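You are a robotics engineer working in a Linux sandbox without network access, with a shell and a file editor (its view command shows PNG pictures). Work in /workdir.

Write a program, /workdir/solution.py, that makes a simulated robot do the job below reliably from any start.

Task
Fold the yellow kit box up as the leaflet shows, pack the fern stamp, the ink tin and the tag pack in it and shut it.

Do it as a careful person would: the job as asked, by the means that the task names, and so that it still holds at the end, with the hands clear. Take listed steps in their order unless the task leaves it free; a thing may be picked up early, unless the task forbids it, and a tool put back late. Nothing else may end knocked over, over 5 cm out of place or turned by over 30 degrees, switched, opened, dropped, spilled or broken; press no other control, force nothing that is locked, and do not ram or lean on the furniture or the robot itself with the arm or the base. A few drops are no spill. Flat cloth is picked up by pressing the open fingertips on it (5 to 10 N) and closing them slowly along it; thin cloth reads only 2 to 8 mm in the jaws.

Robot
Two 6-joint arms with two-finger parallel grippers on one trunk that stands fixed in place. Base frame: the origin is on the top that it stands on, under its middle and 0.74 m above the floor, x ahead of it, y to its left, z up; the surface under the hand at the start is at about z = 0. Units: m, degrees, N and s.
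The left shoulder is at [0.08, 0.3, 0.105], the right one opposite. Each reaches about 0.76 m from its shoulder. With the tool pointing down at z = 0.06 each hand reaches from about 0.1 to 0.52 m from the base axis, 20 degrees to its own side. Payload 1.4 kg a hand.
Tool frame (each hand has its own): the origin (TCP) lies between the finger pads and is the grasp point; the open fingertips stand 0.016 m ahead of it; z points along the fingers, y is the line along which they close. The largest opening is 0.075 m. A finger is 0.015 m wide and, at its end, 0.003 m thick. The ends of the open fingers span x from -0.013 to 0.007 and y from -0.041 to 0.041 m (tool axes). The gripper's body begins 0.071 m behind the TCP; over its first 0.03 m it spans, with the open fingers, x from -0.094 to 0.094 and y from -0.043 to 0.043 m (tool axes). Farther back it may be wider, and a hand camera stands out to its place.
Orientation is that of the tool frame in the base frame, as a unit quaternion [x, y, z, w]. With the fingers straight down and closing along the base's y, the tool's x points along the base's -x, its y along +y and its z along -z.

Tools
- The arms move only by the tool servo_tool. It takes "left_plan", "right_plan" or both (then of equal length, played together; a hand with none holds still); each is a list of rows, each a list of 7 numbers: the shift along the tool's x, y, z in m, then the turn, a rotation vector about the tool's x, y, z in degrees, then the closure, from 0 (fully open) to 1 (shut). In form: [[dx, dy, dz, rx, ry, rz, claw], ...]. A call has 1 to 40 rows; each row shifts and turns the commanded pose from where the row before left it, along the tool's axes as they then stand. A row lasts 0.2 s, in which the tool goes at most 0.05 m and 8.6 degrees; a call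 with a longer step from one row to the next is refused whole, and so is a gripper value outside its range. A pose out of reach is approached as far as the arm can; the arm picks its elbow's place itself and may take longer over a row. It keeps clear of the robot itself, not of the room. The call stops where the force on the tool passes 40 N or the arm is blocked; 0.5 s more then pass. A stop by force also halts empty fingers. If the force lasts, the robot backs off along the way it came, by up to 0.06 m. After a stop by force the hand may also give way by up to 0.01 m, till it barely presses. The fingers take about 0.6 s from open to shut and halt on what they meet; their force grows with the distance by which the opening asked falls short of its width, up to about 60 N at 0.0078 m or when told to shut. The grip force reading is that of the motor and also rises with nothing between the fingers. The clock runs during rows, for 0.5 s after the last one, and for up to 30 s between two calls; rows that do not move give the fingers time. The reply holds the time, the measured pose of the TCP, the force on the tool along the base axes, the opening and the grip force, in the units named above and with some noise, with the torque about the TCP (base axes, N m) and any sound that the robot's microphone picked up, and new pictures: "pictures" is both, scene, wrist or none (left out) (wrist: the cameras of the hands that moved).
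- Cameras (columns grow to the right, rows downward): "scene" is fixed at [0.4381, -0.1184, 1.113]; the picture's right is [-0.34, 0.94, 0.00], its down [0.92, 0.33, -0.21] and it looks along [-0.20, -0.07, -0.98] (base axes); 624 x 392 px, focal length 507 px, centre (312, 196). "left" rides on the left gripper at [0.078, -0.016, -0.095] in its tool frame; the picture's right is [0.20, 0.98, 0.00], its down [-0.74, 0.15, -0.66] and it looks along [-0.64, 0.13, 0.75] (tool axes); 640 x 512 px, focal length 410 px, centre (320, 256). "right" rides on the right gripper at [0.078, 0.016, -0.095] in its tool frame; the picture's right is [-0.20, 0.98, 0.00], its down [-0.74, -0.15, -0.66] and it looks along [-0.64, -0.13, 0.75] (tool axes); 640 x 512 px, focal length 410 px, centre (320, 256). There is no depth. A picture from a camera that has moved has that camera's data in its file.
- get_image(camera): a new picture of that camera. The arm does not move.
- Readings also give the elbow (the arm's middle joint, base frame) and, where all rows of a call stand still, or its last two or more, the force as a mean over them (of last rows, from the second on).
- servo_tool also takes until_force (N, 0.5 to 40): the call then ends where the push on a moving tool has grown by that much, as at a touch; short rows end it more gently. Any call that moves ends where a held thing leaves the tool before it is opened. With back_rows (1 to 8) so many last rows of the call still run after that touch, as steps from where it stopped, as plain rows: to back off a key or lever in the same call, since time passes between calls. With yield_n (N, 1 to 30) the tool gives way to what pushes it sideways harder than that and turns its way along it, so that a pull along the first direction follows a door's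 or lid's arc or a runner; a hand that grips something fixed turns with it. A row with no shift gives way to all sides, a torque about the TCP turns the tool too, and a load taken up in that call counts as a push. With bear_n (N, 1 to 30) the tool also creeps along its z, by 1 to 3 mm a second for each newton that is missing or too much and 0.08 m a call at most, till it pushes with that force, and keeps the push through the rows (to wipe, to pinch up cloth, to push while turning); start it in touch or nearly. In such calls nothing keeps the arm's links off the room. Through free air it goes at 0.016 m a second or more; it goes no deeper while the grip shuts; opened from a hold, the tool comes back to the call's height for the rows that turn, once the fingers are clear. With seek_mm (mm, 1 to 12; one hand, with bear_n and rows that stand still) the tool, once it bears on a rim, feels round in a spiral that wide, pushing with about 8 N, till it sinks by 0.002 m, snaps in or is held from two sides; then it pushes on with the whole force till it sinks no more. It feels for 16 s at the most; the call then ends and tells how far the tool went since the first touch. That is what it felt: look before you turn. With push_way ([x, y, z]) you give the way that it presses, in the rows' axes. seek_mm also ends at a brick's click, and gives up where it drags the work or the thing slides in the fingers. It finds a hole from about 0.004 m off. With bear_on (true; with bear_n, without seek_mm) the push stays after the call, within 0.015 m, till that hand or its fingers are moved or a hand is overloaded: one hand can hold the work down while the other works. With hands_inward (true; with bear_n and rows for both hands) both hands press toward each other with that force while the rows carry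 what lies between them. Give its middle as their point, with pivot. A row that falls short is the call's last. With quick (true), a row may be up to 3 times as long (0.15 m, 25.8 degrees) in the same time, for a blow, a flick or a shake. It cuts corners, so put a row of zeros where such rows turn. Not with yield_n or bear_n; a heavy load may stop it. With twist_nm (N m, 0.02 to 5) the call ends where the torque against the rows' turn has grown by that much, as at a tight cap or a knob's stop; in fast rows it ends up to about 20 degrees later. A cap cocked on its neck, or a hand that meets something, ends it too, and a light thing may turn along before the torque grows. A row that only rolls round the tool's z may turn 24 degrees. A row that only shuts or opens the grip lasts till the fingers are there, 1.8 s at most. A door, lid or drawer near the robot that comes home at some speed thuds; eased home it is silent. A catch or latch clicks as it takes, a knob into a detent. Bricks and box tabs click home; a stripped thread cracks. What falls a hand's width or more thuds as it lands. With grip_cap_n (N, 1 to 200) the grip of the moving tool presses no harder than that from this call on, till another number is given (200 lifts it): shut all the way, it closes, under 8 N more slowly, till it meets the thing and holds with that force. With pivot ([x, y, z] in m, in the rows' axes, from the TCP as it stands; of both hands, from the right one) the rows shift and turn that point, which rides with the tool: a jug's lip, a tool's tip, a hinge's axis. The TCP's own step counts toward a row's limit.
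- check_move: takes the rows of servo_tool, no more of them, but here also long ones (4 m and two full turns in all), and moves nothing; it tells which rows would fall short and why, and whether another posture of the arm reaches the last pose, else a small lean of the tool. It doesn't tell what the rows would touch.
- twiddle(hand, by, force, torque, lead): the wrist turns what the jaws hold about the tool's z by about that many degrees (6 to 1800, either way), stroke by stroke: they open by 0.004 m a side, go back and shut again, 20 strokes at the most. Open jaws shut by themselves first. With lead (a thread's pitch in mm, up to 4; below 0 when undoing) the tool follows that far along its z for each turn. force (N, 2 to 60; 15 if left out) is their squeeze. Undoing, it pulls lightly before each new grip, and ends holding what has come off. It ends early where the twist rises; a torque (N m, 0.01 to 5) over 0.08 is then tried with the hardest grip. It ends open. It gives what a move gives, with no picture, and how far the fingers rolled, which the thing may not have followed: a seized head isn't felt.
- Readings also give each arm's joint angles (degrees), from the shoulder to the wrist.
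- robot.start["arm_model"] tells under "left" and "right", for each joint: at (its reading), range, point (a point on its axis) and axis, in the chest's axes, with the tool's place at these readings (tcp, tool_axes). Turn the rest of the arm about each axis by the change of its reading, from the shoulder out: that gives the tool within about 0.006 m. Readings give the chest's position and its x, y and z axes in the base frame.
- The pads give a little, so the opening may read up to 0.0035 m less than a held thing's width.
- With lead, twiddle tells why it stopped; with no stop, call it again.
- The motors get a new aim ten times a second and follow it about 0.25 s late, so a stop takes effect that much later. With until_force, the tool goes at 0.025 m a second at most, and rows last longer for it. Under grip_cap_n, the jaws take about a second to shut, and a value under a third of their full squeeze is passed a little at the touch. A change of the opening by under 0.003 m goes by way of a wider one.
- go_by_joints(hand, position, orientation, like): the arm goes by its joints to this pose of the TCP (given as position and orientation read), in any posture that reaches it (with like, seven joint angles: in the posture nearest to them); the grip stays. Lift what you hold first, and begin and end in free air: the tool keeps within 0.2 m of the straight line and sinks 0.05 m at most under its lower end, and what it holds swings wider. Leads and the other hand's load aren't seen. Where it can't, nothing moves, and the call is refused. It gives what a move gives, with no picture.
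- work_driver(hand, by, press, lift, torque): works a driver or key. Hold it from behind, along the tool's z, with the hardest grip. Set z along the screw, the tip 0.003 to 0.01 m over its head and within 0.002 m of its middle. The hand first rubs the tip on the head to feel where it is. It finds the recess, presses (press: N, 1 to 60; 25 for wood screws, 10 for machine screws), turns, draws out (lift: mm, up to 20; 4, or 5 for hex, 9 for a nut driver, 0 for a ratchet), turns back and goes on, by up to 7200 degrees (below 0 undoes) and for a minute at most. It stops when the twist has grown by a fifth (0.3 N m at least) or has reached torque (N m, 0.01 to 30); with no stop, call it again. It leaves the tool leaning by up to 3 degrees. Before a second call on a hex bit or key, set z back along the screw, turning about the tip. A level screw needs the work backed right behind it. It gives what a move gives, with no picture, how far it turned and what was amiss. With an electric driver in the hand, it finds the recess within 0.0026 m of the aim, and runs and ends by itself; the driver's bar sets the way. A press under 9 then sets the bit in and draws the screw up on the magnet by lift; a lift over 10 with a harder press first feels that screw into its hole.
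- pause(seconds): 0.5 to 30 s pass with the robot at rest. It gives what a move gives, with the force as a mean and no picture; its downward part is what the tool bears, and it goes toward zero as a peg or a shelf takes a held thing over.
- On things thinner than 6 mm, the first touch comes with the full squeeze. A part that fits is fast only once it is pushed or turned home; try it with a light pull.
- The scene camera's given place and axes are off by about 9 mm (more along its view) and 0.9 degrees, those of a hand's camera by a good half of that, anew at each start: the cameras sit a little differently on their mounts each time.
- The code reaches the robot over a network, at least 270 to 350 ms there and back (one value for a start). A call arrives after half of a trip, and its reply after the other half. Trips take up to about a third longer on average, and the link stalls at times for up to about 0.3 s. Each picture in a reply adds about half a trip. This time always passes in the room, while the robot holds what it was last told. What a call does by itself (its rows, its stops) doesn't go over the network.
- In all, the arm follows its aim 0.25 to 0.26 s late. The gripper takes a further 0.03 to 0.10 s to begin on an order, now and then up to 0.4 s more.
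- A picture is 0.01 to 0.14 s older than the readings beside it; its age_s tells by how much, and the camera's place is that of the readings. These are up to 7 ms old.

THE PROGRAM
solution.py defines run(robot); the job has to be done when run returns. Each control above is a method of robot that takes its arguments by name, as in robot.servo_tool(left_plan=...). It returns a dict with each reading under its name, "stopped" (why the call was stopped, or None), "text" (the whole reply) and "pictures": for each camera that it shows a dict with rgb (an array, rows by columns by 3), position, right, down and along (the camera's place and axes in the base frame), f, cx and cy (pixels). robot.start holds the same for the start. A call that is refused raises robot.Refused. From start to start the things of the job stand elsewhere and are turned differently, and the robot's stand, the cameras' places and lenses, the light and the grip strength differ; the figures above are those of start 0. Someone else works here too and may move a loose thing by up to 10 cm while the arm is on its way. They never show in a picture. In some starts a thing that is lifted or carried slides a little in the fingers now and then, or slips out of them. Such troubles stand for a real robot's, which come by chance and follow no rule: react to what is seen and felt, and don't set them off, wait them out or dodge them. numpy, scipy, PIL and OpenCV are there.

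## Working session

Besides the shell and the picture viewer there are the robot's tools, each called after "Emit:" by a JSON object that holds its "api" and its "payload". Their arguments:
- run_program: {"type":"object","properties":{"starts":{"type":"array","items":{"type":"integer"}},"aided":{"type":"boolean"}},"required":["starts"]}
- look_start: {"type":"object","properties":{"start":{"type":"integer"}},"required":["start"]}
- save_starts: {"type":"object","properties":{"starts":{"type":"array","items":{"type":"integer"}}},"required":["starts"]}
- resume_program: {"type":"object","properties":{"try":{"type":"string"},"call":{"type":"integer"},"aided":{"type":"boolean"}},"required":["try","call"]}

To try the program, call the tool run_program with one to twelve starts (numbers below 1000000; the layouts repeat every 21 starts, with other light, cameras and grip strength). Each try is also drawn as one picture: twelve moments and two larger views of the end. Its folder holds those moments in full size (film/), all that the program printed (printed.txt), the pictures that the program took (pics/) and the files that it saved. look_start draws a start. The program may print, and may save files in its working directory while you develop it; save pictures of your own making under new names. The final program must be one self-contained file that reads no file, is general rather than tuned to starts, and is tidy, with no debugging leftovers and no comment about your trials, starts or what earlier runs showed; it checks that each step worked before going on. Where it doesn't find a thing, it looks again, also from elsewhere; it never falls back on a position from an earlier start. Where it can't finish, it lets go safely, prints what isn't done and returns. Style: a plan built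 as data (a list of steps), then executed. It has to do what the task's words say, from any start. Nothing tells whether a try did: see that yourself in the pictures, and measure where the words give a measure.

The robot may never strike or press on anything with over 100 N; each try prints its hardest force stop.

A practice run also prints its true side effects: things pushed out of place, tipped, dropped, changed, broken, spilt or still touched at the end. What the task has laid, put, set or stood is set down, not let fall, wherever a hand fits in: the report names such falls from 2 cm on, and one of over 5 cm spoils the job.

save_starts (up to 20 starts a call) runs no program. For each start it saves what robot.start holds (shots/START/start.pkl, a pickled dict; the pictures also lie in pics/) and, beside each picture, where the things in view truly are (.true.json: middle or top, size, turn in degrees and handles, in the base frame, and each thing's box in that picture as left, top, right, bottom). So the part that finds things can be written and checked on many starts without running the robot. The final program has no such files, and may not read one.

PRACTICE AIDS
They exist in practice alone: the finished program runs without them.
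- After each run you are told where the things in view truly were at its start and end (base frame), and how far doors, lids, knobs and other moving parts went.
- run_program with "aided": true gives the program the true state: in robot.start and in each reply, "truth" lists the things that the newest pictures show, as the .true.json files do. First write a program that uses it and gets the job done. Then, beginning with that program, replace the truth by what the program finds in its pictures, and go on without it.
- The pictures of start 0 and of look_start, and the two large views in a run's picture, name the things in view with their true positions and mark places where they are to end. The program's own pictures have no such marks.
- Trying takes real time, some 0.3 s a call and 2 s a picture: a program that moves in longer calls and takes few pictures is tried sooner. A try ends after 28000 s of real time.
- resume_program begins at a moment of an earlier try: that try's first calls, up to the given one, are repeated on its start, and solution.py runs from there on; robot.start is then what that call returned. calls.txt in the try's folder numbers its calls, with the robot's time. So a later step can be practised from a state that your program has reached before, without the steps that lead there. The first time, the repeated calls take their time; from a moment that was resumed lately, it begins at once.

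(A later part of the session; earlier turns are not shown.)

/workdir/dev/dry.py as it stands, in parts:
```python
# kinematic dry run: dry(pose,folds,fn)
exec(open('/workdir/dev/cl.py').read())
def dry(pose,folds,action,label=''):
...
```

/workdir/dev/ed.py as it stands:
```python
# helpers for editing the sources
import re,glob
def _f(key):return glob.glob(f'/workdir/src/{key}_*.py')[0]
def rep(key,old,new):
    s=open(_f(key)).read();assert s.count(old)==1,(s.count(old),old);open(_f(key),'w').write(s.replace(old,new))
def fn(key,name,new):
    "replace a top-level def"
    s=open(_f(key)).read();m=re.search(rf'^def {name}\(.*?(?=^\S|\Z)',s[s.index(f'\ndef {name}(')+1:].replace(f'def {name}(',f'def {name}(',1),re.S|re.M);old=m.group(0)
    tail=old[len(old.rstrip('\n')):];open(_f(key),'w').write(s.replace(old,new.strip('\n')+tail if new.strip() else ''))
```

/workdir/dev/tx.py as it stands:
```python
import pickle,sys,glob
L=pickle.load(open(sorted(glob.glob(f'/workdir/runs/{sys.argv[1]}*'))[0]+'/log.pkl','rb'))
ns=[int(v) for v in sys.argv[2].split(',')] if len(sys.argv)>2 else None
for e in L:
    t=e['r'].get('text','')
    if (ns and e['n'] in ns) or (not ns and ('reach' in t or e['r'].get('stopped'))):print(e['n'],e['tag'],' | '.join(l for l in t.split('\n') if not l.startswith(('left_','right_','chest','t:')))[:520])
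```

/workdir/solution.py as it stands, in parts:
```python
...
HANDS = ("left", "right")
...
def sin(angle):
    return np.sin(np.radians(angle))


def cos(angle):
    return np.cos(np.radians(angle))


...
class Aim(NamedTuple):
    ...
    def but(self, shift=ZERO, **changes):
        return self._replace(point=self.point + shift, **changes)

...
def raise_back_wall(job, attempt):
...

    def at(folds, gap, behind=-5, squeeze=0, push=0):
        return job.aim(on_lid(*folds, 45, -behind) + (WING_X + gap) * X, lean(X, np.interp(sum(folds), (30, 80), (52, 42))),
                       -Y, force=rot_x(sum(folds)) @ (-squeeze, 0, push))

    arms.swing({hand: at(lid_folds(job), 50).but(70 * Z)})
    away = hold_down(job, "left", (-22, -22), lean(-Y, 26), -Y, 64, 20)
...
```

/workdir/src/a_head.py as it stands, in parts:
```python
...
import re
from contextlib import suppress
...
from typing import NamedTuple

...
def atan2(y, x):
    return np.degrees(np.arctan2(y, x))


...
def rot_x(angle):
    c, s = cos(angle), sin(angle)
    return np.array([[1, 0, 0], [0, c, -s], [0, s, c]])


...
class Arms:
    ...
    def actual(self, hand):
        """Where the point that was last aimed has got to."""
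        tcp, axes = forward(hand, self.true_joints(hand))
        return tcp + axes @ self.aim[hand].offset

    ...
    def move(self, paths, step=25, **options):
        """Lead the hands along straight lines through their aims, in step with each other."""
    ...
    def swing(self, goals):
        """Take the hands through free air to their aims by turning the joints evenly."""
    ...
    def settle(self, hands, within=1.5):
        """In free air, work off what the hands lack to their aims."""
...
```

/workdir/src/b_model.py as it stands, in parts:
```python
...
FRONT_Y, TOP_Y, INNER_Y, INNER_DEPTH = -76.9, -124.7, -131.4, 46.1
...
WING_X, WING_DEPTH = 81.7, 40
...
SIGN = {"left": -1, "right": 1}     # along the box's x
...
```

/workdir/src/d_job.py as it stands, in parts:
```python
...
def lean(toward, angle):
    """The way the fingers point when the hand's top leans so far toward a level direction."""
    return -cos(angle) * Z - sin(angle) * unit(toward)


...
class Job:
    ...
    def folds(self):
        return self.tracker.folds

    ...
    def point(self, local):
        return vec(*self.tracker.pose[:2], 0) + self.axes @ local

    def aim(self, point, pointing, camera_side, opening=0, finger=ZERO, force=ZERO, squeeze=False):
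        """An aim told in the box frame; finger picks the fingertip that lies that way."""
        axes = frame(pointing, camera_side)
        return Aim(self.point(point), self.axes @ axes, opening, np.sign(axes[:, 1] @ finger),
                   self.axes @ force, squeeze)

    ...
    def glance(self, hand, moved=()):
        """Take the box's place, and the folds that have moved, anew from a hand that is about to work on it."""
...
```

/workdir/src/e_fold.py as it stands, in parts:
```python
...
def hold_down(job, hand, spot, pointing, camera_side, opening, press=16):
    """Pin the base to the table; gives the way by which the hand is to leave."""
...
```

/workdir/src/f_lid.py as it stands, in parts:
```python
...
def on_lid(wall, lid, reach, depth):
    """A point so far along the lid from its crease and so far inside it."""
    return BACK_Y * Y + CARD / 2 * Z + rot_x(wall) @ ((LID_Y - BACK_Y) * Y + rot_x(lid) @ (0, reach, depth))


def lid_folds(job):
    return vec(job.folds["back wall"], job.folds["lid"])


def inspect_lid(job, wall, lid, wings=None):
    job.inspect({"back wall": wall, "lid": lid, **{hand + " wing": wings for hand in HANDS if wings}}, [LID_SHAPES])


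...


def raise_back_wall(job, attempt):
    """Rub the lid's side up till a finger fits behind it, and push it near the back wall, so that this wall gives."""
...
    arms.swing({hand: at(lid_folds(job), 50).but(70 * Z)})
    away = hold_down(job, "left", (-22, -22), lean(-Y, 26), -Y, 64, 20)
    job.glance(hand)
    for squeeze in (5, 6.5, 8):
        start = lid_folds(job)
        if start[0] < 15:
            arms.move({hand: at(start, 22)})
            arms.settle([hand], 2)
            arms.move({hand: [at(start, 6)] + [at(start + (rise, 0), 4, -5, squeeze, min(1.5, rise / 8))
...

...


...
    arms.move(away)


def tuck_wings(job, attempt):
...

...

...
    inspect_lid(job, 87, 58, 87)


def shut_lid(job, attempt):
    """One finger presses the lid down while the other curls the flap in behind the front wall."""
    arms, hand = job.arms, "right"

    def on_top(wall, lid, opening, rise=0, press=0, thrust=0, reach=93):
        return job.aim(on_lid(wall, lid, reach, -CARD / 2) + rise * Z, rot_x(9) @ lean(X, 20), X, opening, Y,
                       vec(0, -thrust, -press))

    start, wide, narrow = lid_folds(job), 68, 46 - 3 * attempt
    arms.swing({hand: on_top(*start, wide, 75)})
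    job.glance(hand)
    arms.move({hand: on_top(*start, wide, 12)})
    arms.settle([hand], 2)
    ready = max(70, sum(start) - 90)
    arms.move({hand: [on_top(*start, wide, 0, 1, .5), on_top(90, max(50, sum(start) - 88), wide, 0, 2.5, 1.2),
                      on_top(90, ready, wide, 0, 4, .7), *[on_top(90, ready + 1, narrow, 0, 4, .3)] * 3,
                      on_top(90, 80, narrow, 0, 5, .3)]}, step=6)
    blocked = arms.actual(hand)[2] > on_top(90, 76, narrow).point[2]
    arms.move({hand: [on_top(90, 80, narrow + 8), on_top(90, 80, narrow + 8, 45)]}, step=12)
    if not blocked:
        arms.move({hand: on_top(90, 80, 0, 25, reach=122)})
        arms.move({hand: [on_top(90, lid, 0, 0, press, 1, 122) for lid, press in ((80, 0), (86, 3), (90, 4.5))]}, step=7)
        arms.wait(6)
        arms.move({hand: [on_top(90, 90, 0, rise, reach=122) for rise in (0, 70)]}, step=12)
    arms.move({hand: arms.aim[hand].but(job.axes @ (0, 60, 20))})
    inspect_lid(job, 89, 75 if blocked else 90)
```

```bash
cd /workdir; grep -n "^SIGN\|^FRONT_Y\|FRONT_Y,\|BACK_Y," src/b_model.py | head -3; python3 - <<'E'
import sys;sys.path.insert(0,'/workdir/dev')
from ed import *
rep('f','''    def at(folds, gap, behind=-5, squeeze=0, push=0):
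        return job.aim(on_lid(*folds, 45, -behind) + (WING_X + gap) * X, lean(X, np.interp(sum(folds), (30, 80), (52, 42))),
                       -Y, force=rot_x(sum(folds)) @ (-squeeze, 0, push))

''','')
rep('f','''    arms, hand = job.arms, "right"

    arms.swing({hand: at(lid_folds(job), 50)''','''    arms, hand, at = job.arms, "right", partial(by_lid, job, 45)
    arms.swing({hand: at(lid_folds(job), 50)''')
rep('f','''def raise_back_wall(''','''def by_lid(job, reach, folds, gap, behind=-5, squeeze=0, push=0):
    """An aim for the closed right hand at the lid's side."""
    slope = sum(folds)
    return job.aim(on_lid(*folds, reach, -behind) + (WING_X + gap) * X, lean(X, np.interp(slope, (30, 80), (52, 42))),
                   -Y, force=rot_x(slope) @ (-squeeze, 0, push))


def raise_back_wall(''')
rep('a','''from contextlib import suppress
''','''from contextlib import suppress
from functools import partial
''')
fn('f','tuck_wings','''
def astride_lid(job, hand, folds, inset=19, rise=0, squeeze=0, opening=50):
    """An aim with one finger on the lid, so far from its side, and the other beside the wing."""
    out, inside = SIGN[hand] * X, rot_x(sum(folds)) @ Z
    across = cos(30) * out + sin(30) * inside
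    pointing = lean(out, atan2(-across[2], cos(30)))
    return job.aim(on_lid(*folds, 105, -6) + (WING_X - inset) * out - rise * inside, pointing,
                   SIGN[hand] * np.cross(pointing, across), opening, -out, .8 * inside * (not rise) - squeeze * out)


def tip_lid(job, goal):
    """The right hand tips the lid forward and stays on it; meanwhile the left keeps the box from sliding."""
    arms, start, at = job.arms, lid_folds(job), partial(by_lid, job, 105)
    arms.swing({"right": at(start, 50).but(60 * Z)})
    away = hold_down(job, "left", (60, FRONT_Y - 22), lean(-X, 30), -X, 0, 4)
    job.glance("right")
    arms.move({"right": [at(start, 40, 20), at(start, 16, 20)]})
    arms.settle(["right"], 2)
    way = [*np.linspace(start, (90, start[1] / 2), 7), (90, 18)]
    arms.move({"right": [at(start, -18, 20)]
               + [at(folds, -18, np.interp(folds[0], (30, 80), (18, 8)), push=folds[0] / 100) for folds in way]
               + [astride_lid(job, "right", goal, opening=opening) for opening in (0, 50, 50)]}, step=7)
    arms.move(away)


def tuck_wings(job, attempt):
    """Press both wings in and lower the lid till they are between the sides, where their spring holds it."""
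    arms, held = job.arms, (90, 30)

    def both(*stages, step=7):
        arms.move({hand: [astride_lid(job, hand, (90, lid), *rest) for lid, *rest in stages] for hand in HANDS}, step)

    tip_lid(job, held)
    above = astride_lid(job, "left", held, 10, 35)
    arms.move({"left": [arms.aim["left"].but(job.axes @ (-110, 0, 140)), above.but(55 * Z), above]})
    arms.settle(["left"], 2)
    arms.move({"left": astride_lid(job, "left", held)}, step=9)
    both((30, 30), (30, 49, 0, 3.5))
    both((50, 49, 0, 3.5))
    entered = max(arms.actual(hand)[2] - arms.aim[hand].point[2] for hand in HANDS) < 8
    lid = 62 if entered else 45
    both(*[(lid, 49, 0, 3.5)] * 12, (lid, 19), (lid - 8, 19, 40), (lid - 8, -40, 70), step=10)
    inspect_lid(job, 87, 58, 87)
''')
E
cat > /tmp/r2.py <<'E'
exec(open('/workdir/dev/dry.py').read())
F={'right side':90,'left side':90,'left wing':62,'right wing':62,'flap':92,'back wall':42,'lid':2}
for p in((305,-50,-90),(305,-105,-90),(275,-50,-90),(250,-50,-90),(330,-50,-90)):
    dry(p,F,lambda j:tuck_wings(j,0));dry(p,{**F,'back wall':90,'lid':56},lambda j:shut_lid(j,0),'  shut')
E
python3 /tmp/r2.py; python3 dev/tx.py 085_start7 | cut -c1-250 | tail -7 | head -3
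```

```text
7:FRONT_Y, TOP_Y, INNER_Y, INNER_DEPTH = -76.9, -124.7, -131.4, 46.1
8:BACK_Y, LID_Y, FLAP_Y, FLAP_DEPTH = 76, 124.6, 267.7, 39
11:SIGN = {"left": -1, "right": 1}     # along the box's x
 (305, -50, -90) tip_lid leanr -12 ; tip_lid arms 1 lwrist-rcam; tuck_wings arms 36 lfingroot-rcam; both arms 23 lcam-rcam
  shut (305, -50, -90) 
 (305, -105, -90) tip_lid leanr -18 ; tip_lid arms 0 lwrist-rcam; tuck_wings arms 36 lfingroot-rcam; both arms 23 lcam-rcam
  shut (305, -105, -90) 
 (275, -50, -90) tip_lid leanr -6 ; tip_lid arms 0 lwrist-rcam; tuck_wings arms 36 lfingroot-rcam; both arms 25 lcam-rcam
  shut (275, -50, -90) 
 (250, -50, -90) tip_lid leanr -4 ; tip_lid arms -1 lwrist-rcam; tuck_wings arms 36 lfingroot-rcam; both arms 25 lcam-rcam
  shut (250, -50, -90) shut_lid arms 39 lfingroot-rfingroot
 (330, -50, -90) tip_lid leanr -18 ; tip_lid arms 1 lwrist-rcam; tuck_wings arms 36 lfingroot-rcam; both arms 22 lcam-rcam
  shut (330, -50, -90) 
639 fits right hand would fall short: row 1 (row 1: the arm would meet the robot's body; short by 0.038 m and 3.0 degrees; no clear posture reaches the last pose from here; it does with the tool turned by [-10.0, -11.0, 1.0] degrees about the base ax
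640 fits right hand would fall short: row 1 (row 1: joint 6 at its end (1 is at the shoulder); short by 0.09 m and 178.0 degrees; another posture of the arm reaches the last pose)
641 fits right hand would fall short: row 1 (row 1: joint 6 at its end (1 is at the shoulder); short by 0.051 m and 178.0 degrees; another posture of the arm reaches the last pose)
```

```bash
cd /workdir; wc -l src/*.py; cat src/f_lid.py
```

```text
  355 src/a_head.py
  134 src/b_model.py
  413 src/c_vision.py
  372 src/d_job.py
  278 src/e_fold.py
  149 src/f_lid.py
  206 src/g_goods.py
   84 src/z_plan.py
 1991 total


# ---------------------------------------------------------------- the lid

LID_SHAPES = [{"back wall": a, "lid": b} for a in range(0, 91, 6) for b in range(max(0, a - 54), min(a + 19, 100), 6)]


def fold_flap(job, attempt):
    away = hold_down(job, "left", (-33, 162), rot_x(18) @ lean(-X, 35), -X, 0, 22)
    hinge = Hinge(job, "right", ("flap",), FLAP_Y * Y, Y, FLAP_DEPTH, X, 25, 10)
    hinge.lift_edge(15)     # in line with the holding hand, or the box would turn
    hinge._replace(crease=vec(45, FLAP_Y, 0), aside=30).fold(154 + 4 * attempt, 5.5)
    job.stand_back(["right"])
    job.arms.move(away)
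    job.inspect({"flap": 96}, [sweep("flap", range(0, 120, 4))])


def fold_wing(job, attempt, side):
    name, out = side + " wing", SIGN[side] * X
    hinge = Hinge(job, side, (name,), WING_X * out + 196 * Y, out, WING_DEPTH, -Y)
    job.arms.swing({side: hinge.at(0, 15, below=-75)})
    away = hold_from_side(job, OTHER[side], 190)
    hinge.fold(119 + 4 * attempt, 4)
    job.arms.move(away)
    job.stand_back([OTHER[side]])
    job.inspect({name: 60}, [sweep(name, range(0, 112, 4))])


def on_lid(wall, lid, reach, depth):
    """A point so far along the lid from its crease and so far inside it."""
    return BACK_Y * Y + CARD / 2 * Z + rot_x(wall) @ ((LID_Y - BACK_Y) * Y + rot_x(lid) @ (0, reach, depth))


def lid_folds(job):
    return vec(job.folds["back wall"], job.folds["lid"])


def inspect_lid(job, wall, lid, wings=None):
    job.inspect({"back wall": wall, "lid": lid, **{hand + " wing": wings for hand in HANDS if wings}}, [LID_SHAPES])


def by_lid(job, reach, folds, gap, behind=-5, squeeze=0, push=0):
    """An aim for the closed right hand at the lid's side."""
    slope = sum(folds)
    return job.aim(on_lid(*folds, reach, -behind) + (WING_X + gap) * X, lean(X, np.interp(slope, (30, 80), (52, 42))),
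                   -Y, force=rot_x(slope) @ (-squeeze, 0, push))


def raise_back_wall(job, attempt):
    """Rub the lid's side up till a finger fits behind it, and push it near the back wall, so that this wall gives."""
    arms, hand, at = job.arms, "right", partial(by_lid, job, 45)
    arms.swing({hand: at(lid_folds(job), 50).but(70 * Z)})
    away = hold_down(job, "left", (-22, -22), lean(-Y, 26), -Y, 64, 20)
    job.glance(hand)
    for squeeze in (5, 6.5, 8):
        start = lid_folds(job)
        if start[0] < 15:
            arms.move({hand: at(start, 22)})
            arms.settle([hand], 2)
            arms.move({hand: [at(start, 6)] + [at(start + (rise, 0), 4, -5, squeeze, min(1.5, rise / 8))
                                              for rise in range(0, 61, 10)]}, step=7)
            arms.wait(3)
            arms.move({hand: [at(start + (45, 0), 8), at(start + (40, 0), 55)]}, step=12)
            job.glance(hand, ["back wall"])
    start = lid_folds(job)
    if start[0] < 15:
        raise Failure("the lid slips off the fingers")
    end = vec(90, max(start[1] + 6, 20 + 3 * attempt))
    arms.move({hand: [at(start, 40, 20), at(start, 14, 20)]})
    arms.settle([hand], 2)
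    arms.move({hand: [at(start, -16, 20)] + [at(folds, -16, np.interp(folds[0], (30, 80), (18, 8)), push=1.5)
                                             for folds in [*np.linspace(start, (90, start[1] + 4), 8), end]]}, step=7)
    arms.wait(4)
    arms.move({hand: [at(end * share, -16, 16) for share in (.85, .7, .55)] + [at(.5 * end, 55, 16)]}, step=12)
    arms.move(away)
    job.stand_back(["left"])
    inspect_lid(job, 50, max(start[1], 8))


def astride_lid(job, hand, folds, inset=19, rise=0, squeeze=0, opening=50):
    """An aim with one finger on the lid, so far from its side, and the other beside the wing."""
    out, inside = SIGN[hand] * X, rot_x(sum(folds)) @ Z
    across = cos(30) * out + sin(30) * inside
    pointing = lean(out, atan2(-across[2], cos(30)))
    return job.aim(on_lid(*folds, 105, -6) + (WING_X - inset) * out - rise * inside, pointing,
                   SIGN[hand] * np.cross(pointing, across), opening, -out, .8 * inside * (not rise) - squeeze * out)


def tip_lid(job, goal):
    """The right hand tips the lid forward and stays on it; meanwhile the left keeps the box from sliding."""
    arms, start, at = job.arms, lid_folds(job), partial(by_lid, job, 105)
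    arms.swing({"right": at(start, 50).but(60 * Z)})
    away = hold_down(job, "left", (60, FRONT_Y - 22), lean(-X, 30), -X, 0, 4)
    job.glance("right")
    arms.move({"right": [at(start, 40, 20), at(start, 16, 20)]})
    arms.settle(["right"], 2)
    way = [*np.linspace(start, (90, start[1] / 2), 7), (90, 18)]
    arms.move({"right": [at(start, -18, 20)]
               + [at(folds, -18, np.interp(folds[0], (30, 80), (18, 8)), push=folds[0] / 100) for folds in way]
               + [astride_lid(job, "right", goal, opening=opening) for opening in (0, 50, 50)]}, step=7)
    arms.move(away)


def tuck_wings(job, attempt):
    """Press both wings in and lower the lid till they are between the sides, where their spring holds it."""
    arms, held = job.arms, (90, 30)

    def both(*stages, step=7):
        arms.move({hand: [astride_lid(job, hand, (90, lid), *rest) for lid, *rest in stages] for hand in HANDS}, step)

    tip_lid(job, held)
    above = astride_lid(job, "left", held, 10, 35)
    arms.move({"left": [arms.aim["left"].but(job.axes @ (-110, 0, 140)), above.but(55 * Z), above]})
    arms.settle(["left"], 2)
    arms.move({"left": astride_lid(job, "left", held)}, step=9)
    both((30, 30), (30, 49, 0, 3.5))
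    both((50, 49, 0, 3.5))
    entered = max(arms.actual(hand)[2] - arms.aim[hand].point[2] for hand in HANDS) < 8
    lid = 62 if entered else 45
    both(*[(lid, 49, 0, 3.5)] * 12, (lid, 19), (lid - 8, 19, 40), (lid - 8, -40, 70), step=10)
    inspect_lid(job, 87, 58, 87)


def shut_lid(job, attempt):
    """One finger presses the lid down while the other curls the flap in behind the front wall."""
    arms, hand = job.arms, "right"

    def on_top(wall, lid, opening, rise=0, press=0, thrust=0, reach=93):
        return job.aim(on_lid(wall, lid, reach, -CARD / 2) + rise * Z, rot_x(9) @ lean(X, 20), X, opening, Y,
                       vec(0, -thrust, -press))

    start, wide, narrow = lid_folds(job), 68, 46 - 3 * attempt
    arms.swing({hand: on_top(*start, wide, 75)})
    job.glance(hand)
    arms.move({hand: on_top(*start, wide, 12)})
    arms.settle([hand], 2)
    ready = max(70, sum(start) - 90)
    arms.move({hand: [on_top(*start, wide, 0, 1, .5), on_top(90, max(50, sum(start) - 88), wide, 0, 2.5, 1.2),
                      on_top(90, ready, wide, 0, 4, .7), *[on_top(90, ready + 1, narrow, 0, 4, .3)] * 3,
                      on_top(90, 80, narrow, 0, 5, .3)]}, step=6)
    blocked = arms.actual(hand)[2] > on_top(90, 76, narrow).point[2]
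    arms.move({hand: [on_top(90, 80, narrow + 8), on_top(90, 80, narrow + 8, 45)]}, step=12)
    if not blocked:
        arms.move({hand: on_top(90, 80, 0, 25, reach=122)})
        arms.move({hand: [on_top(90, lid, 0, 0, press, 1, 122) for lid, press in ((80, 0), (86, 3), (90, 4.5))]}, step=7)
        arms.wait(6)
        arms.move({hand: [on_top(90, 90, 0, rise, reach=122) for rise in (0, 70)]}, step=12)
    arms.move({hand: arms.aim[hand].but(job.axes @ (0, 60, 20))})
    inspect_lid(job, 89, 75 if blocked else 90)
```

```bash
cd /workdir; cat src/a_head.py
```

```text
"""Fold the kit box, pack the three goods into it and shut it.

Lengths are in mm, angles in degrees and forces in N.  The box frame lies in the
middle of the box's base, with x toward its right side, y toward the lid and z up.
"""
import re
from contextlib import suppress
from functools import partial
from typing import NamedTuple

import cv2
import numpy as np
from scipy.spatial.transform import Rotation

X, Y, Z = np.eye(3)
ZERO = np.zeros(3)
HANDS = ("left", "right")
SIDE = {"left": 1, "right": -1}
OTHER = {"left": "right", "right": "left"}


class Failure(Exception):
    """A step cannot be carried out."""


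# ---------------------------------------------------------------- geometry

def sin(angle):
    return np.sin(np.radians(angle))


def cos(angle):
    return np.cos(np.radians(angle))


def atan2(y, x):
    return np.degrees(np.arctan2(y, x))


def wrap(angle, period=360):
    return (angle + period / 2) % period - period / 2


def vec(*values):
    return np.array(values, float)


def unit(v):
    return np.asarray(v, float) / np.linalg.norm(v)


def rot_x(angle):
    c, s = cos(angle), sin(angle)
    return np.array([[1, 0, 0], [0, c, -s], [0, s, c]])


def rot_y(angle):
    c, s = cos(angle), sin(angle)
    return np.array([[c, 0, s], [0, 1, 0], [-s, 0, c]])


def rot_z(angle):
    c, s = cos(angle), sin(angle)
    return np.array([[c, -s, 0], [s, c, 0], [0, 0, 1]])


def turn(rotvec):
    return Rotation.from_rotvec(np.radians(rotvec)).as_matrix()


def rotvec_of(matrix):
    return np.degrees(Rotation.from_matrix(matrix).as_rotvec())


def frame(z, x):
    """Axes with the given z and with x as near to the given one as can be."""
    z = unit(z)
    x = unit(np.asarray(x, float) - z * (z @ x))
    return np.column_stack([x, np.cross(z, x), z])


def orthonormal(matrix):
    u, _, v = np.linalg.svd(matrix)
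    return u @ v


# ---------------------------------------------------------------- the arms

JOINT_RANGE = np.array([[-148, 173], [-88, 118], [2, 175], [-88, 88], [2, 178], [-118, 118]], float)
JOINT_STIFFNESS = vec(63, 85, 80, 11, 11, 10) * 1000    # N mm / rad
JOINT_FRICTION = vec(.17, .48, .38, .17, .26, .26)      # how far a joint trails its command
UPPER_ARM, FOREARM, WRIST = vec(0, 0, 264), vec(245, 0, 60), vec(74, 0, 0)
WRIST_TO_TCP = vec(44, 0, 166.3)                        # tool axes
MOST_GIVE = 104                                         # an arm this far behind its command is not yet blocked
FINGERTIP = 16
OPEN = 75


def arm_base(hand):
    return vec(60, 300 * SIDE[hand], 105)


def arm_links(hand, q):
    """Shoulder, elbow, both wrist points and TCP, and the tool's axes."""
    side = SIDE[hand]
    axes = rot_z(-side * q[0])
    points = [arm_base(hand) + 20 * axes[:, 0]]
    for pitch, link in ((q[1], UPPER_ARM), (q[2] - 90, FOREARM), (q[3], WRIST)):
        axes = axes @ rot_y(pitch)
        points.append(points[-1] + axes @ link)
    axes = axes @ rot_z(side * (q[4] - 90)) @ rot_x(-side * q[5]) @ rot_y(90)
    return points + [points[-1] + axes @ WRIST_TO_TCP], axes


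def forward(hand, q):
    points, axes = arm_links(hand, q)
    return points[-1], axes


def inverse(hand, tcp, axes):
    """Joint angles for a pose, and their margin to the limits (below 0: out of reach)."""
    side = SIDE[hand]
    wrist = tcp - axes @ WRIST_TO_TCP - arm_base(hand)
    azimuth = atan2(wrist[1], wrist[0])
    local = rot_z(-azimuth) @ axes @ rot_y(-90)
    pitch = atan2(-local[2, 0], local[0, 0])
    yaw = np.degrees(np.arcsin(np.clip(local[1, 0], -1, 1)))
    rest = rot_z(-yaw) @ rot_y(-pitch) @ local
    out = np.hypot(*wrist[:2]) - 20 - WRIST[0] * cos(pitch)
    up = wrist[2] + WRIST[0] * sin(pitch)
    a, b = UPPER_ARM[2], np.linalg.norm(FOREARM)
    stretch = (out * out + up * up - a * a - b * b) / (2 * a * b)
    bend = np.degrees(np.arccos(np.clip(stretch, -1, 1)))
    shoulder = atan2(out, up) - atan2(b * sin(bend), a + b * cos(bend))
    elbow = bend + atan2(FOREARM[2], FOREARM[0])
    q = vec(-side * azimuth, shoulder, elbow, pitch - shoulder - elbow + 90,
            90 + side * yaw, -side * atan2(rest[2, 1], rest[1, 1]))
    return q, min((q - JOINT_RANGE[:, 0]).min(), (JOINT_RANGE[:, 1] - q).min(), (.97 - stretch) * 100)


def jacobian(hand, q, offset):
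    """Shift of a point of the tool per radian of each joint."""
    def place(angles):
        tcp, axes = forward(hand, angles)
        return tcp + axes @ offset
    here = place(q)
    return np.column_stack([(place(q + .01 * d) - here) / np.radians(.01) for d in np.eye(6)])


def read_pose(reply, hand):
    return (np.array(reply[hand + "_position"]) * 1000,
            Rotation.from_quat(reply[hand + "_orientation"]).as_matrix())


def read_joints(reply, hand):
    return inverse(hand, *read_pose(reply, hand))[0]


class Aim(NamedTuple):
    """Where a hand is meant to be and how hard it is meant to push."""
    point: np.ndarray           # a fingertip, or the middle between the two
    axes: np.ndarray
    opening: float = 0
    finger: float = 0           # the fingertip at point: 1 or -1 along the tool's y
    force: np.ndarray = ZERO
    squeeze: bool = False       # the jaws are told to shut, whatever their opening

    @property
    def offset(self):
        return vec(0, self.finger * self.opening / 2, FINGERTIP)

    @property
    def tcp(self):
        return self.point - self.axes @ self.offset

    def but(self, shift=ZERO, **changes):
        return self._replace(point=self.point + shift, **changes)

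    def joints(self, hand, offsets=np.zeros(6)):
        """The joint angles to ask for, so that the soft arm gives the force at the point."""
        aim = self
        hinge = unit(np.cross(Z, arm_base(hand) - self.point))
        for _ in range(12):     # where the wrist falls short, the hand rolls back or leans toward its shoulder
            q, margin = inverse(hand, aim.tcp, aim.axes)
            if self.force.any():
                q = q + np.degrees(jacobian(hand, q, self.offset).T @ self.force / JOINT_STIFFNESS)
            margin = min(margin, JOINT_RANGE[3, 1] - q[3] + offsets[3])
            if margin > 2:
                return q
            axis = SIDE[hand] * np.sign(q[5]) * aim.axes[:, 2] if abs(q[5]) > JOINT_RANGE[5, 1] - 2 else hinge
            aim = aim.but(axes=turn(axis * min(6, 2.5 - margin)) @ aim.axes)
        raise Failure(f"the {hand} hand cannot reach {self.point.round()}")

    def toward(self, goal, share):
        start = self.tcp + self.axes @ self._replace(finger=goal.finger).offset
        return goal._replace(
            point=start + (goal.point - start) * share,
            axes=self.axes @ turn(rotvec_of(self.axes.T @ goal.axes) * share),
            opening=self.opening + (goal.opening - self.opening) * share,
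            force=self.force + (goal.force - self.force) * share)


class Arms:
    """Moves the hands, making up for joint offsets, sag and friction."""

    def __init__(self, robot):
        self.robot = robot
        self.reply = robot.start
        self.offsets = {hand: np.zeros(6) for hand in HANDS}    # true minus read angles
        self.jaws = {hand: OPEN for hand in HANDS}
        self.command = {hand: read_pose(self.reply, hand) for hand in HANDS}
        self.aim, self.joints, self.sag, self.heading = {}, {}, {}, {}
        self.heard = ""
        for hand in HANDS:
            self.rest(hand)

    def true_joints(self, hand):
        return read_joints(self.reply, hand) + self.offsets[hand]

    def opening(self, hand):
        return self.reply[hand + "_width"] * 1000

    def force(self, hand):
        return np.array(self.reply[hand + "_contact_force"])

    def actual(self, hand):
        """Where the point that was last aimed has got to."""
        tcp, axes = forward(hand, self.true_joints(hand))
        return tcp + axes @ self.aim[hand].offset

    def rest(self, hand):
        """Take the pose that the hand has as its aim."""
        self._check_command([hand], 4)
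        self.joints[hand] = inverse(hand, *self.command[hand])[0] + self.offsets[hand]
        self.sag[hand] = self.heading[hand] = np.zeros(6)
        tcp, axes = forward(hand, self.true_joints(hand))
        self.aim[hand] = Aim(tcp + FINGERTIP * axes[:, 2], axes, self.jaws[hand])

    def move(self, paths, step=25, **options):
        """Lead the hands along straight lines through their aims, in step with each other."""
        paths = {hand: [path] if isinstance(path, Aim) else path for hand, path in paths.items()}
        rows = {hand: [] for hand in paths}
        last = {hand: self.aim[hand] for hand in paths}
        for i in range(max(map(len, paths.values()))):
            goals = {hand: path[min(i, len(path) - 1)] for hand, path in paths.items()}
            count = max(max(self._row_count(hand, last[hand].joints(hand), goal.joints(hand), step),
                            int(abs(goal.opening - last[hand].opening) * 2 / step))
                        for hand, goal in goals.items())
            for hand, goal in goals.items():
                for k in range(1, count + 1):
                    aim = last[hand].toward(goal, k / count)
                    rows[hand].append((aim.joints(hand, self.offsets[hand]), 0 if aim.squeeze else aim.opening))
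            last = goals
        self._play(rows, last, options)

    def swing(self, goals):
        """Take the hands through free air to their aims by turning the joints evenly."""
        ends = {hand: goal.joints(hand, self.offsets[hand]) for hand, goal in goals.items()}
        count = 1
        while True:
            ways = {hand: np.linspace(self.joints[hand], end, count + 1) for hand, end in ends.items()}
            if all(self._row_count(hand, a, b, 35) == 1
                   for hand, way in ways.items() for a, b in zip(way, way[1:])):
                break
            count += 1 + count // 6
        self._play({hand: [(q, 0 if goal.squeeze else goal.opening) for q in ways[hand][1:]]
                    for hand, goal in goals.items()}, goals, {})
        self._check_command(goals, 2.8)

    def settle(self, hands, within=1.5):
        """In free air, work off what the hands lack to their aims."""
        for _ in range(3):
            off = [h for h in hands if np.linalg.norm(self.actual(h) - self.aim[h].point) > within]
            if not off:
                return
            for hand in off:
                asked = inverse(hand, *self.command[hand])[0] - JOINT_FRICTION * self.heading[hand]
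                self.sag[hand] = np.clip(asked - read_joints(self.reply, hand), -2.5, 2.5)
            self.move({hand: self.aim[hand] for hand in off})

    def fits(self, hand, aim):
        """Whether the robot's own body leaves the hand room at an aim."""
        tcp, axes = self.command[hand]
        row = [*(axes.T @ (aim.tcp - tcp) / 1000).tolist(), *rotvec_of(axes.T @ aim.axes).tolist(), 0.]
        return "no clear posture" not in self.robot.check_move(**{hand + "_plan": [row]})["text"]

    def wait(self, seconds):
        self._receive(self.robot.pause(seconds=seconds))

    @staticmethod
    def _row_count(hand, start, end, step):
        (p, a), (q, b) = forward(hand, start), forward(hand, end)
        return int(max(np.linalg.norm(q - p) / step, np.linalg.norm(rotvec_of(a.T @ b)) / min(7, step / 2))) + 1

    def _row(self, hand, q, jaws):
        self.heading[hand] = np.clip(self.heading[hand] + (q - self.joints[hand]) / .25, -1, 1)
        self.joints[hand] = q
        q = q - self.offsets[hand] + self.sag[hand] + JOINT_FRICTION * self.heading[hand]
        goal, goal_axes = forward(hand, np.clip(q, JOINT_RANGE[:, 0] + .5, JOINT_RANGE[:, 1] - .5))
        tcp, axes = self.command[hand]
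        shift, twist = axes.T @ (goal - tcp), rotvec_of(axes.T @ goal_axes)
        scale = 1 / max(1, np.linalg.norm(shift) / 49, np.linalg.norm(twist) / 8.5)
        self.command[hand] = tcp + axes @ shift * scale, axes @ turn(twist * scale)
        if abs(jaws - self.jaws[hand]) > 3.2 or jaws in (0, OPEN):   # smaller changes open the jaws first
            self.jaws[hand] = jaws
        return [*(shift * scale / 1000).tolist(), *(twist * scale).tolist(),
                float(np.clip(1 - self.jaws[hand] / OPEN, 0, 1))]

    def _play(self, rows, goals, options):
        self.aim.update(goals)
        self._check_command(rows, 7)
        while count := len(next(iter(rows.values()))):
            played = self._call({hand: way[:40] for hand, way in rows.items()}, options)
            if stop := self.reply["stopped"]:
                self.command = {hand: read_pose(self.reply, hand) for hand in HANDS}
                slipped = re.search(r"row (\d+).*left the tool", stop)
                if not slipped:
                    raise Failure(stop)
                played = min(int(slipped[1]), max(1, count - 3))
                for hand in HANDS:      # card that gives way in the jaws halts both arms
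                    rows.setdefault(hand, [(self.joints[hand], self.jaws[hand])] * count)
            rows = {hand: way[played:] for hand, way in rows.items()}

    def _call(self, rows, options):
        """Play the rows up to the first that falls short; gives how many were played."""
        plans, commands = {}, {hand: [self.command[hand]] for hand in rows}
        for hand, way in rows.items():
            for row in way:
                plans.setdefault(hand + "_plan", []).append(self._row(hand, *row))
                commands[hand].append(self.command[hand])
        self._receive(self.robot.servo_tool(**plans, **options))
        short = re.search(r"(\w+) hand out of reach.*row (\d+).*short by ([\d.]+) m and ([\d.]+)", self.reply["text"])
        if not short:
            return 40
        hand, played, lack = short[1], int(short[2]), float(short[3]) * 1000
        self.command.update({hand: commands[hand][played] for hand in rows})
        before, asked = (Aim(tcp + FINGERTIP * axes[:, 2], axes) for tcp, axes in commands[hand][played - 1:played + 1])
        reached = asked.toward(before, min(1, lack / max(1, np.linalg.norm(asked.tcp - before.tcp))))
        self.command[hand] = reached.tcp, reached.axes
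        if lack > 10 or float(short[4]) > 5:
            raise Failure(f"the {hand} arm cannot go where it should")
        return played

    def _receive(self, reply):
        self.reply = reply
        self.heard += reply["text"]

    def _check_command(self, hands, within):
        """The robot gives up a command that it cannot follow; an unloaded hand shows what took its place."""
        for hand in hands:
            q = read_joints(self.reply, hand)
            if np.linalg.norm(self.force(hand)) < 4 and np.abs(inverse(hand, *self.command[hand])[0] - q).max() > within:
                self.command[hand] = forward(hand, q + JOINT_FRICTION * self.heading[hand])
                self.sag[hand] = np.zeros(6)
```

```bash
cd /workdir; cat /tmp/r2.py; cat dev/dry.py; cat src/z_plan.py
```

```text
exec(open('/workdir/dev/dry.py').read())
F={'right side':90,'left side':90,'left wing':62,'right wing':62,'flap':92,'back wall':42,'lid':2}
for p in((305,-50,-90),(305,-105,-90),(275,-50,-90),(250,-50,-90),(330,-50,-90)):
    dry(p,F,lambda j:tuck_wings(j,0));dry(p,{**F,'back wall':90,'lid':56},lambda j:shut_lid(j,0),'  shut')
# kinematic dry run: dry(pose,folds,fn)
exec(open('/workdir/dev/cl.py').read())
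def dry(pose,folds,action,label=''):
    job=Job(S);A=job.arms;T=job.tracker;T.expect_pose(1,vec(*pose));T.expect_folds(folds);W={};job.room_to_left=400
    job.glance=lambda *a,**k:None;A.settle=lambda *a,**k:None;A.wait=lambda s:None;A.actual=lambda h:A.aim[h].point;A.opening=lambda h:3
    def insp(expected=None,doubts=(),**k):job.stand_back();T.expect_folds(expected or {})
    job.inspect=insp
    def play(rows,goals,options):
        tag=[f.function for f in inspect.stack(0)[1:] if f.function not in('move','swing')][0];A.aim.update(goals)
        def note(k,v,lim,txt=''):
            if v<min(lim,W.get((tag,k),(999,))[0]):W[tag,k]=(round(v),txt)
        for h,g in goals.items():note('lean'+h[0],-np.linalg.norm(rotvec_of(forward(h,g.but(force=ZERO).joints(h))[1].T@g.axes)),-2)
        n=max(map(len,rows.values()))
        for i in sorted({*range(n-1,-1,-max(2,n//6))}):
            for h in HANDS:
                if h in rows:A.joints[h]=rows[h][i][0];A.jaws[h]=rows[h][i][1]
                q=A.aim[h].but(force=ZERO).joints(h) if np.linalg.norm(A.aim[h].force)>4 else A.joints[h]
                S.d.qpos[S.qa[h]]=np.radians(q-SM.Q0);S.d.qpos[S.fa[h]]=A.jaws[h]/2000
                p,R=forward(h,q);c=p+R@(98,-16*SIDE[h],-105)
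                if c[2]<220:note('cam'+h[0],np.linalg.norm((c-arm_base(h))[:2]),112)
            mujoco.mj_kinematics(S.m,S.d);d=dist(G['l'],G['r']);note('arms',d[0],42,d[1]+'-'+d[2]);d=dist(G['l']+G['r'],G['m']);note('mast',d[0],42,d[1])
    for h in HANDS:A.aim[h]=job.watch(h);A.joints[h]=A.aim[h].joints(h)
    A._play=play
    try:action(job)
    except Failure as e:print('FAIL',e)
    print(label,pose,'; '.join(f'{a} {b} {v[0]} {v[1]}' for (a,b),v in W.items()))

# ---------------------------------------------------------------- the plan

class Step(NamedTuple):
    name: str
    action: object          # action(job, attempt, *arguments)
    done: object            # done(job)
    arguments: tuple = ()
    shapes: object = ({},)  # the folds in which a mishap may leave the box
    tries: int = 4


def folded(angle, *names):
    return lambda job: all(job.folds[name] >= angle for name in names)


def lid_slopes(angle, wings=0):
    return lambda job: lid_folds(job).sum() >= angle and folded(wings, "left wing", "right wing")(job)


def folding(name, action, panel, angle, *arguments):
    return Step(name.format(panel), action, folded(angle, panel), arguments, sweep(panel, range(-32, 120, 4)))


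def placing(name, goal, room):
    return Step(name, place_box, lambda job: lies_at(job, goal, room), (goal, room))


def packing(name):
    return Step(f"pack the {name}", pack, lambda job: name in job.packed, (name,), tries=5)


PLAN = [
    Step("find the flat box", find_blank, lambda job: job.obstacles is not None, tries=3),
    folding("fold the {} up", fold_side, "right side", 84, "right", hold_from_afar),
    Step("free the flap from the cloth", free_flap, lambda job: job.snag is None, tries=5),
    placing("turn the box to face the robot", WORK, 235),
    folding("fold the {} up", fold_side, "left side", 84, "left", hold_from_side),
    folding("fold the {} in", fold_ear, "left front ear", 76, "left front ear"),
    folding("fold the {} in", fold_ear, "left back ear", 76, "left back ear"),
    placing("make room for the right hand", WORK, 0),
    folding("fold the {} in", fold_ear, "right front ear", 76, "right front ear"),
    folding("fold the {} in", fold_ear, "right back ear", 76, "right back ear"),
    Step("crease the top of the front wall", crease_wall_top, folded(45, "inner wall"), shapes=FRONT_SHAPES),
    Step("fold the front wall up", raise_front_wall, folded(42, "front wall"), shapes=FRONT_SHAPES),
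    Step("roll the front wall over", roll_over, folded(82, "front wall"), shapes=FRONT_SHAPES),
    placing("draw the lid onto the table", LID_WORK, 225),
    folding("crease the {}", fold_flap, "flap", 82),
    folding("crease the {}", fold_wing, "left wing", 48, "left"),
    folding("crease the {}", fold_wing, "right wing", 48, "right"),
    placing("make room before the box", PACKING, 160),
    Step("fold the back wall up", raise_back_wall, folded(35, "back wall"), shapes=LID_SHAPES),
    packing("fern stamp"),
    packing("ink tin"),
    packing("tag pack"),
    Step("tuck the wings in", tuck_wings, lid_slopes(112, 77), shapes=LID_SHAPES),
    Step("shut the lid", shut_lid, lid_slopes(176), shapes=LID_SHAPES),
]


def carry_out(job, step):
    """Try a step till it is seen to be done; tells whether it is."""
    mishaps = Failure, job.robot.Refused
    for attempt in range(step.tries):
        if step.done(job):
            return True
        try:
            step.action(job, attempt, *step.arguments)
        except mishaps as mishap:
            print(f"{step.name}: {mishap}")
            try:
                job.recover([step.shapes])
            except mishaps as worse:
                print(f"{step.name}: {worse}")
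                return False
    return step.done(job)


def run(robot):
    job = Job(robot)
    for number, step in enumerate(PLAN):
        if not carry_out(job, step):
            print("Not done:", "; ".join(step.name for step in PLAN[number:]))
            return
```

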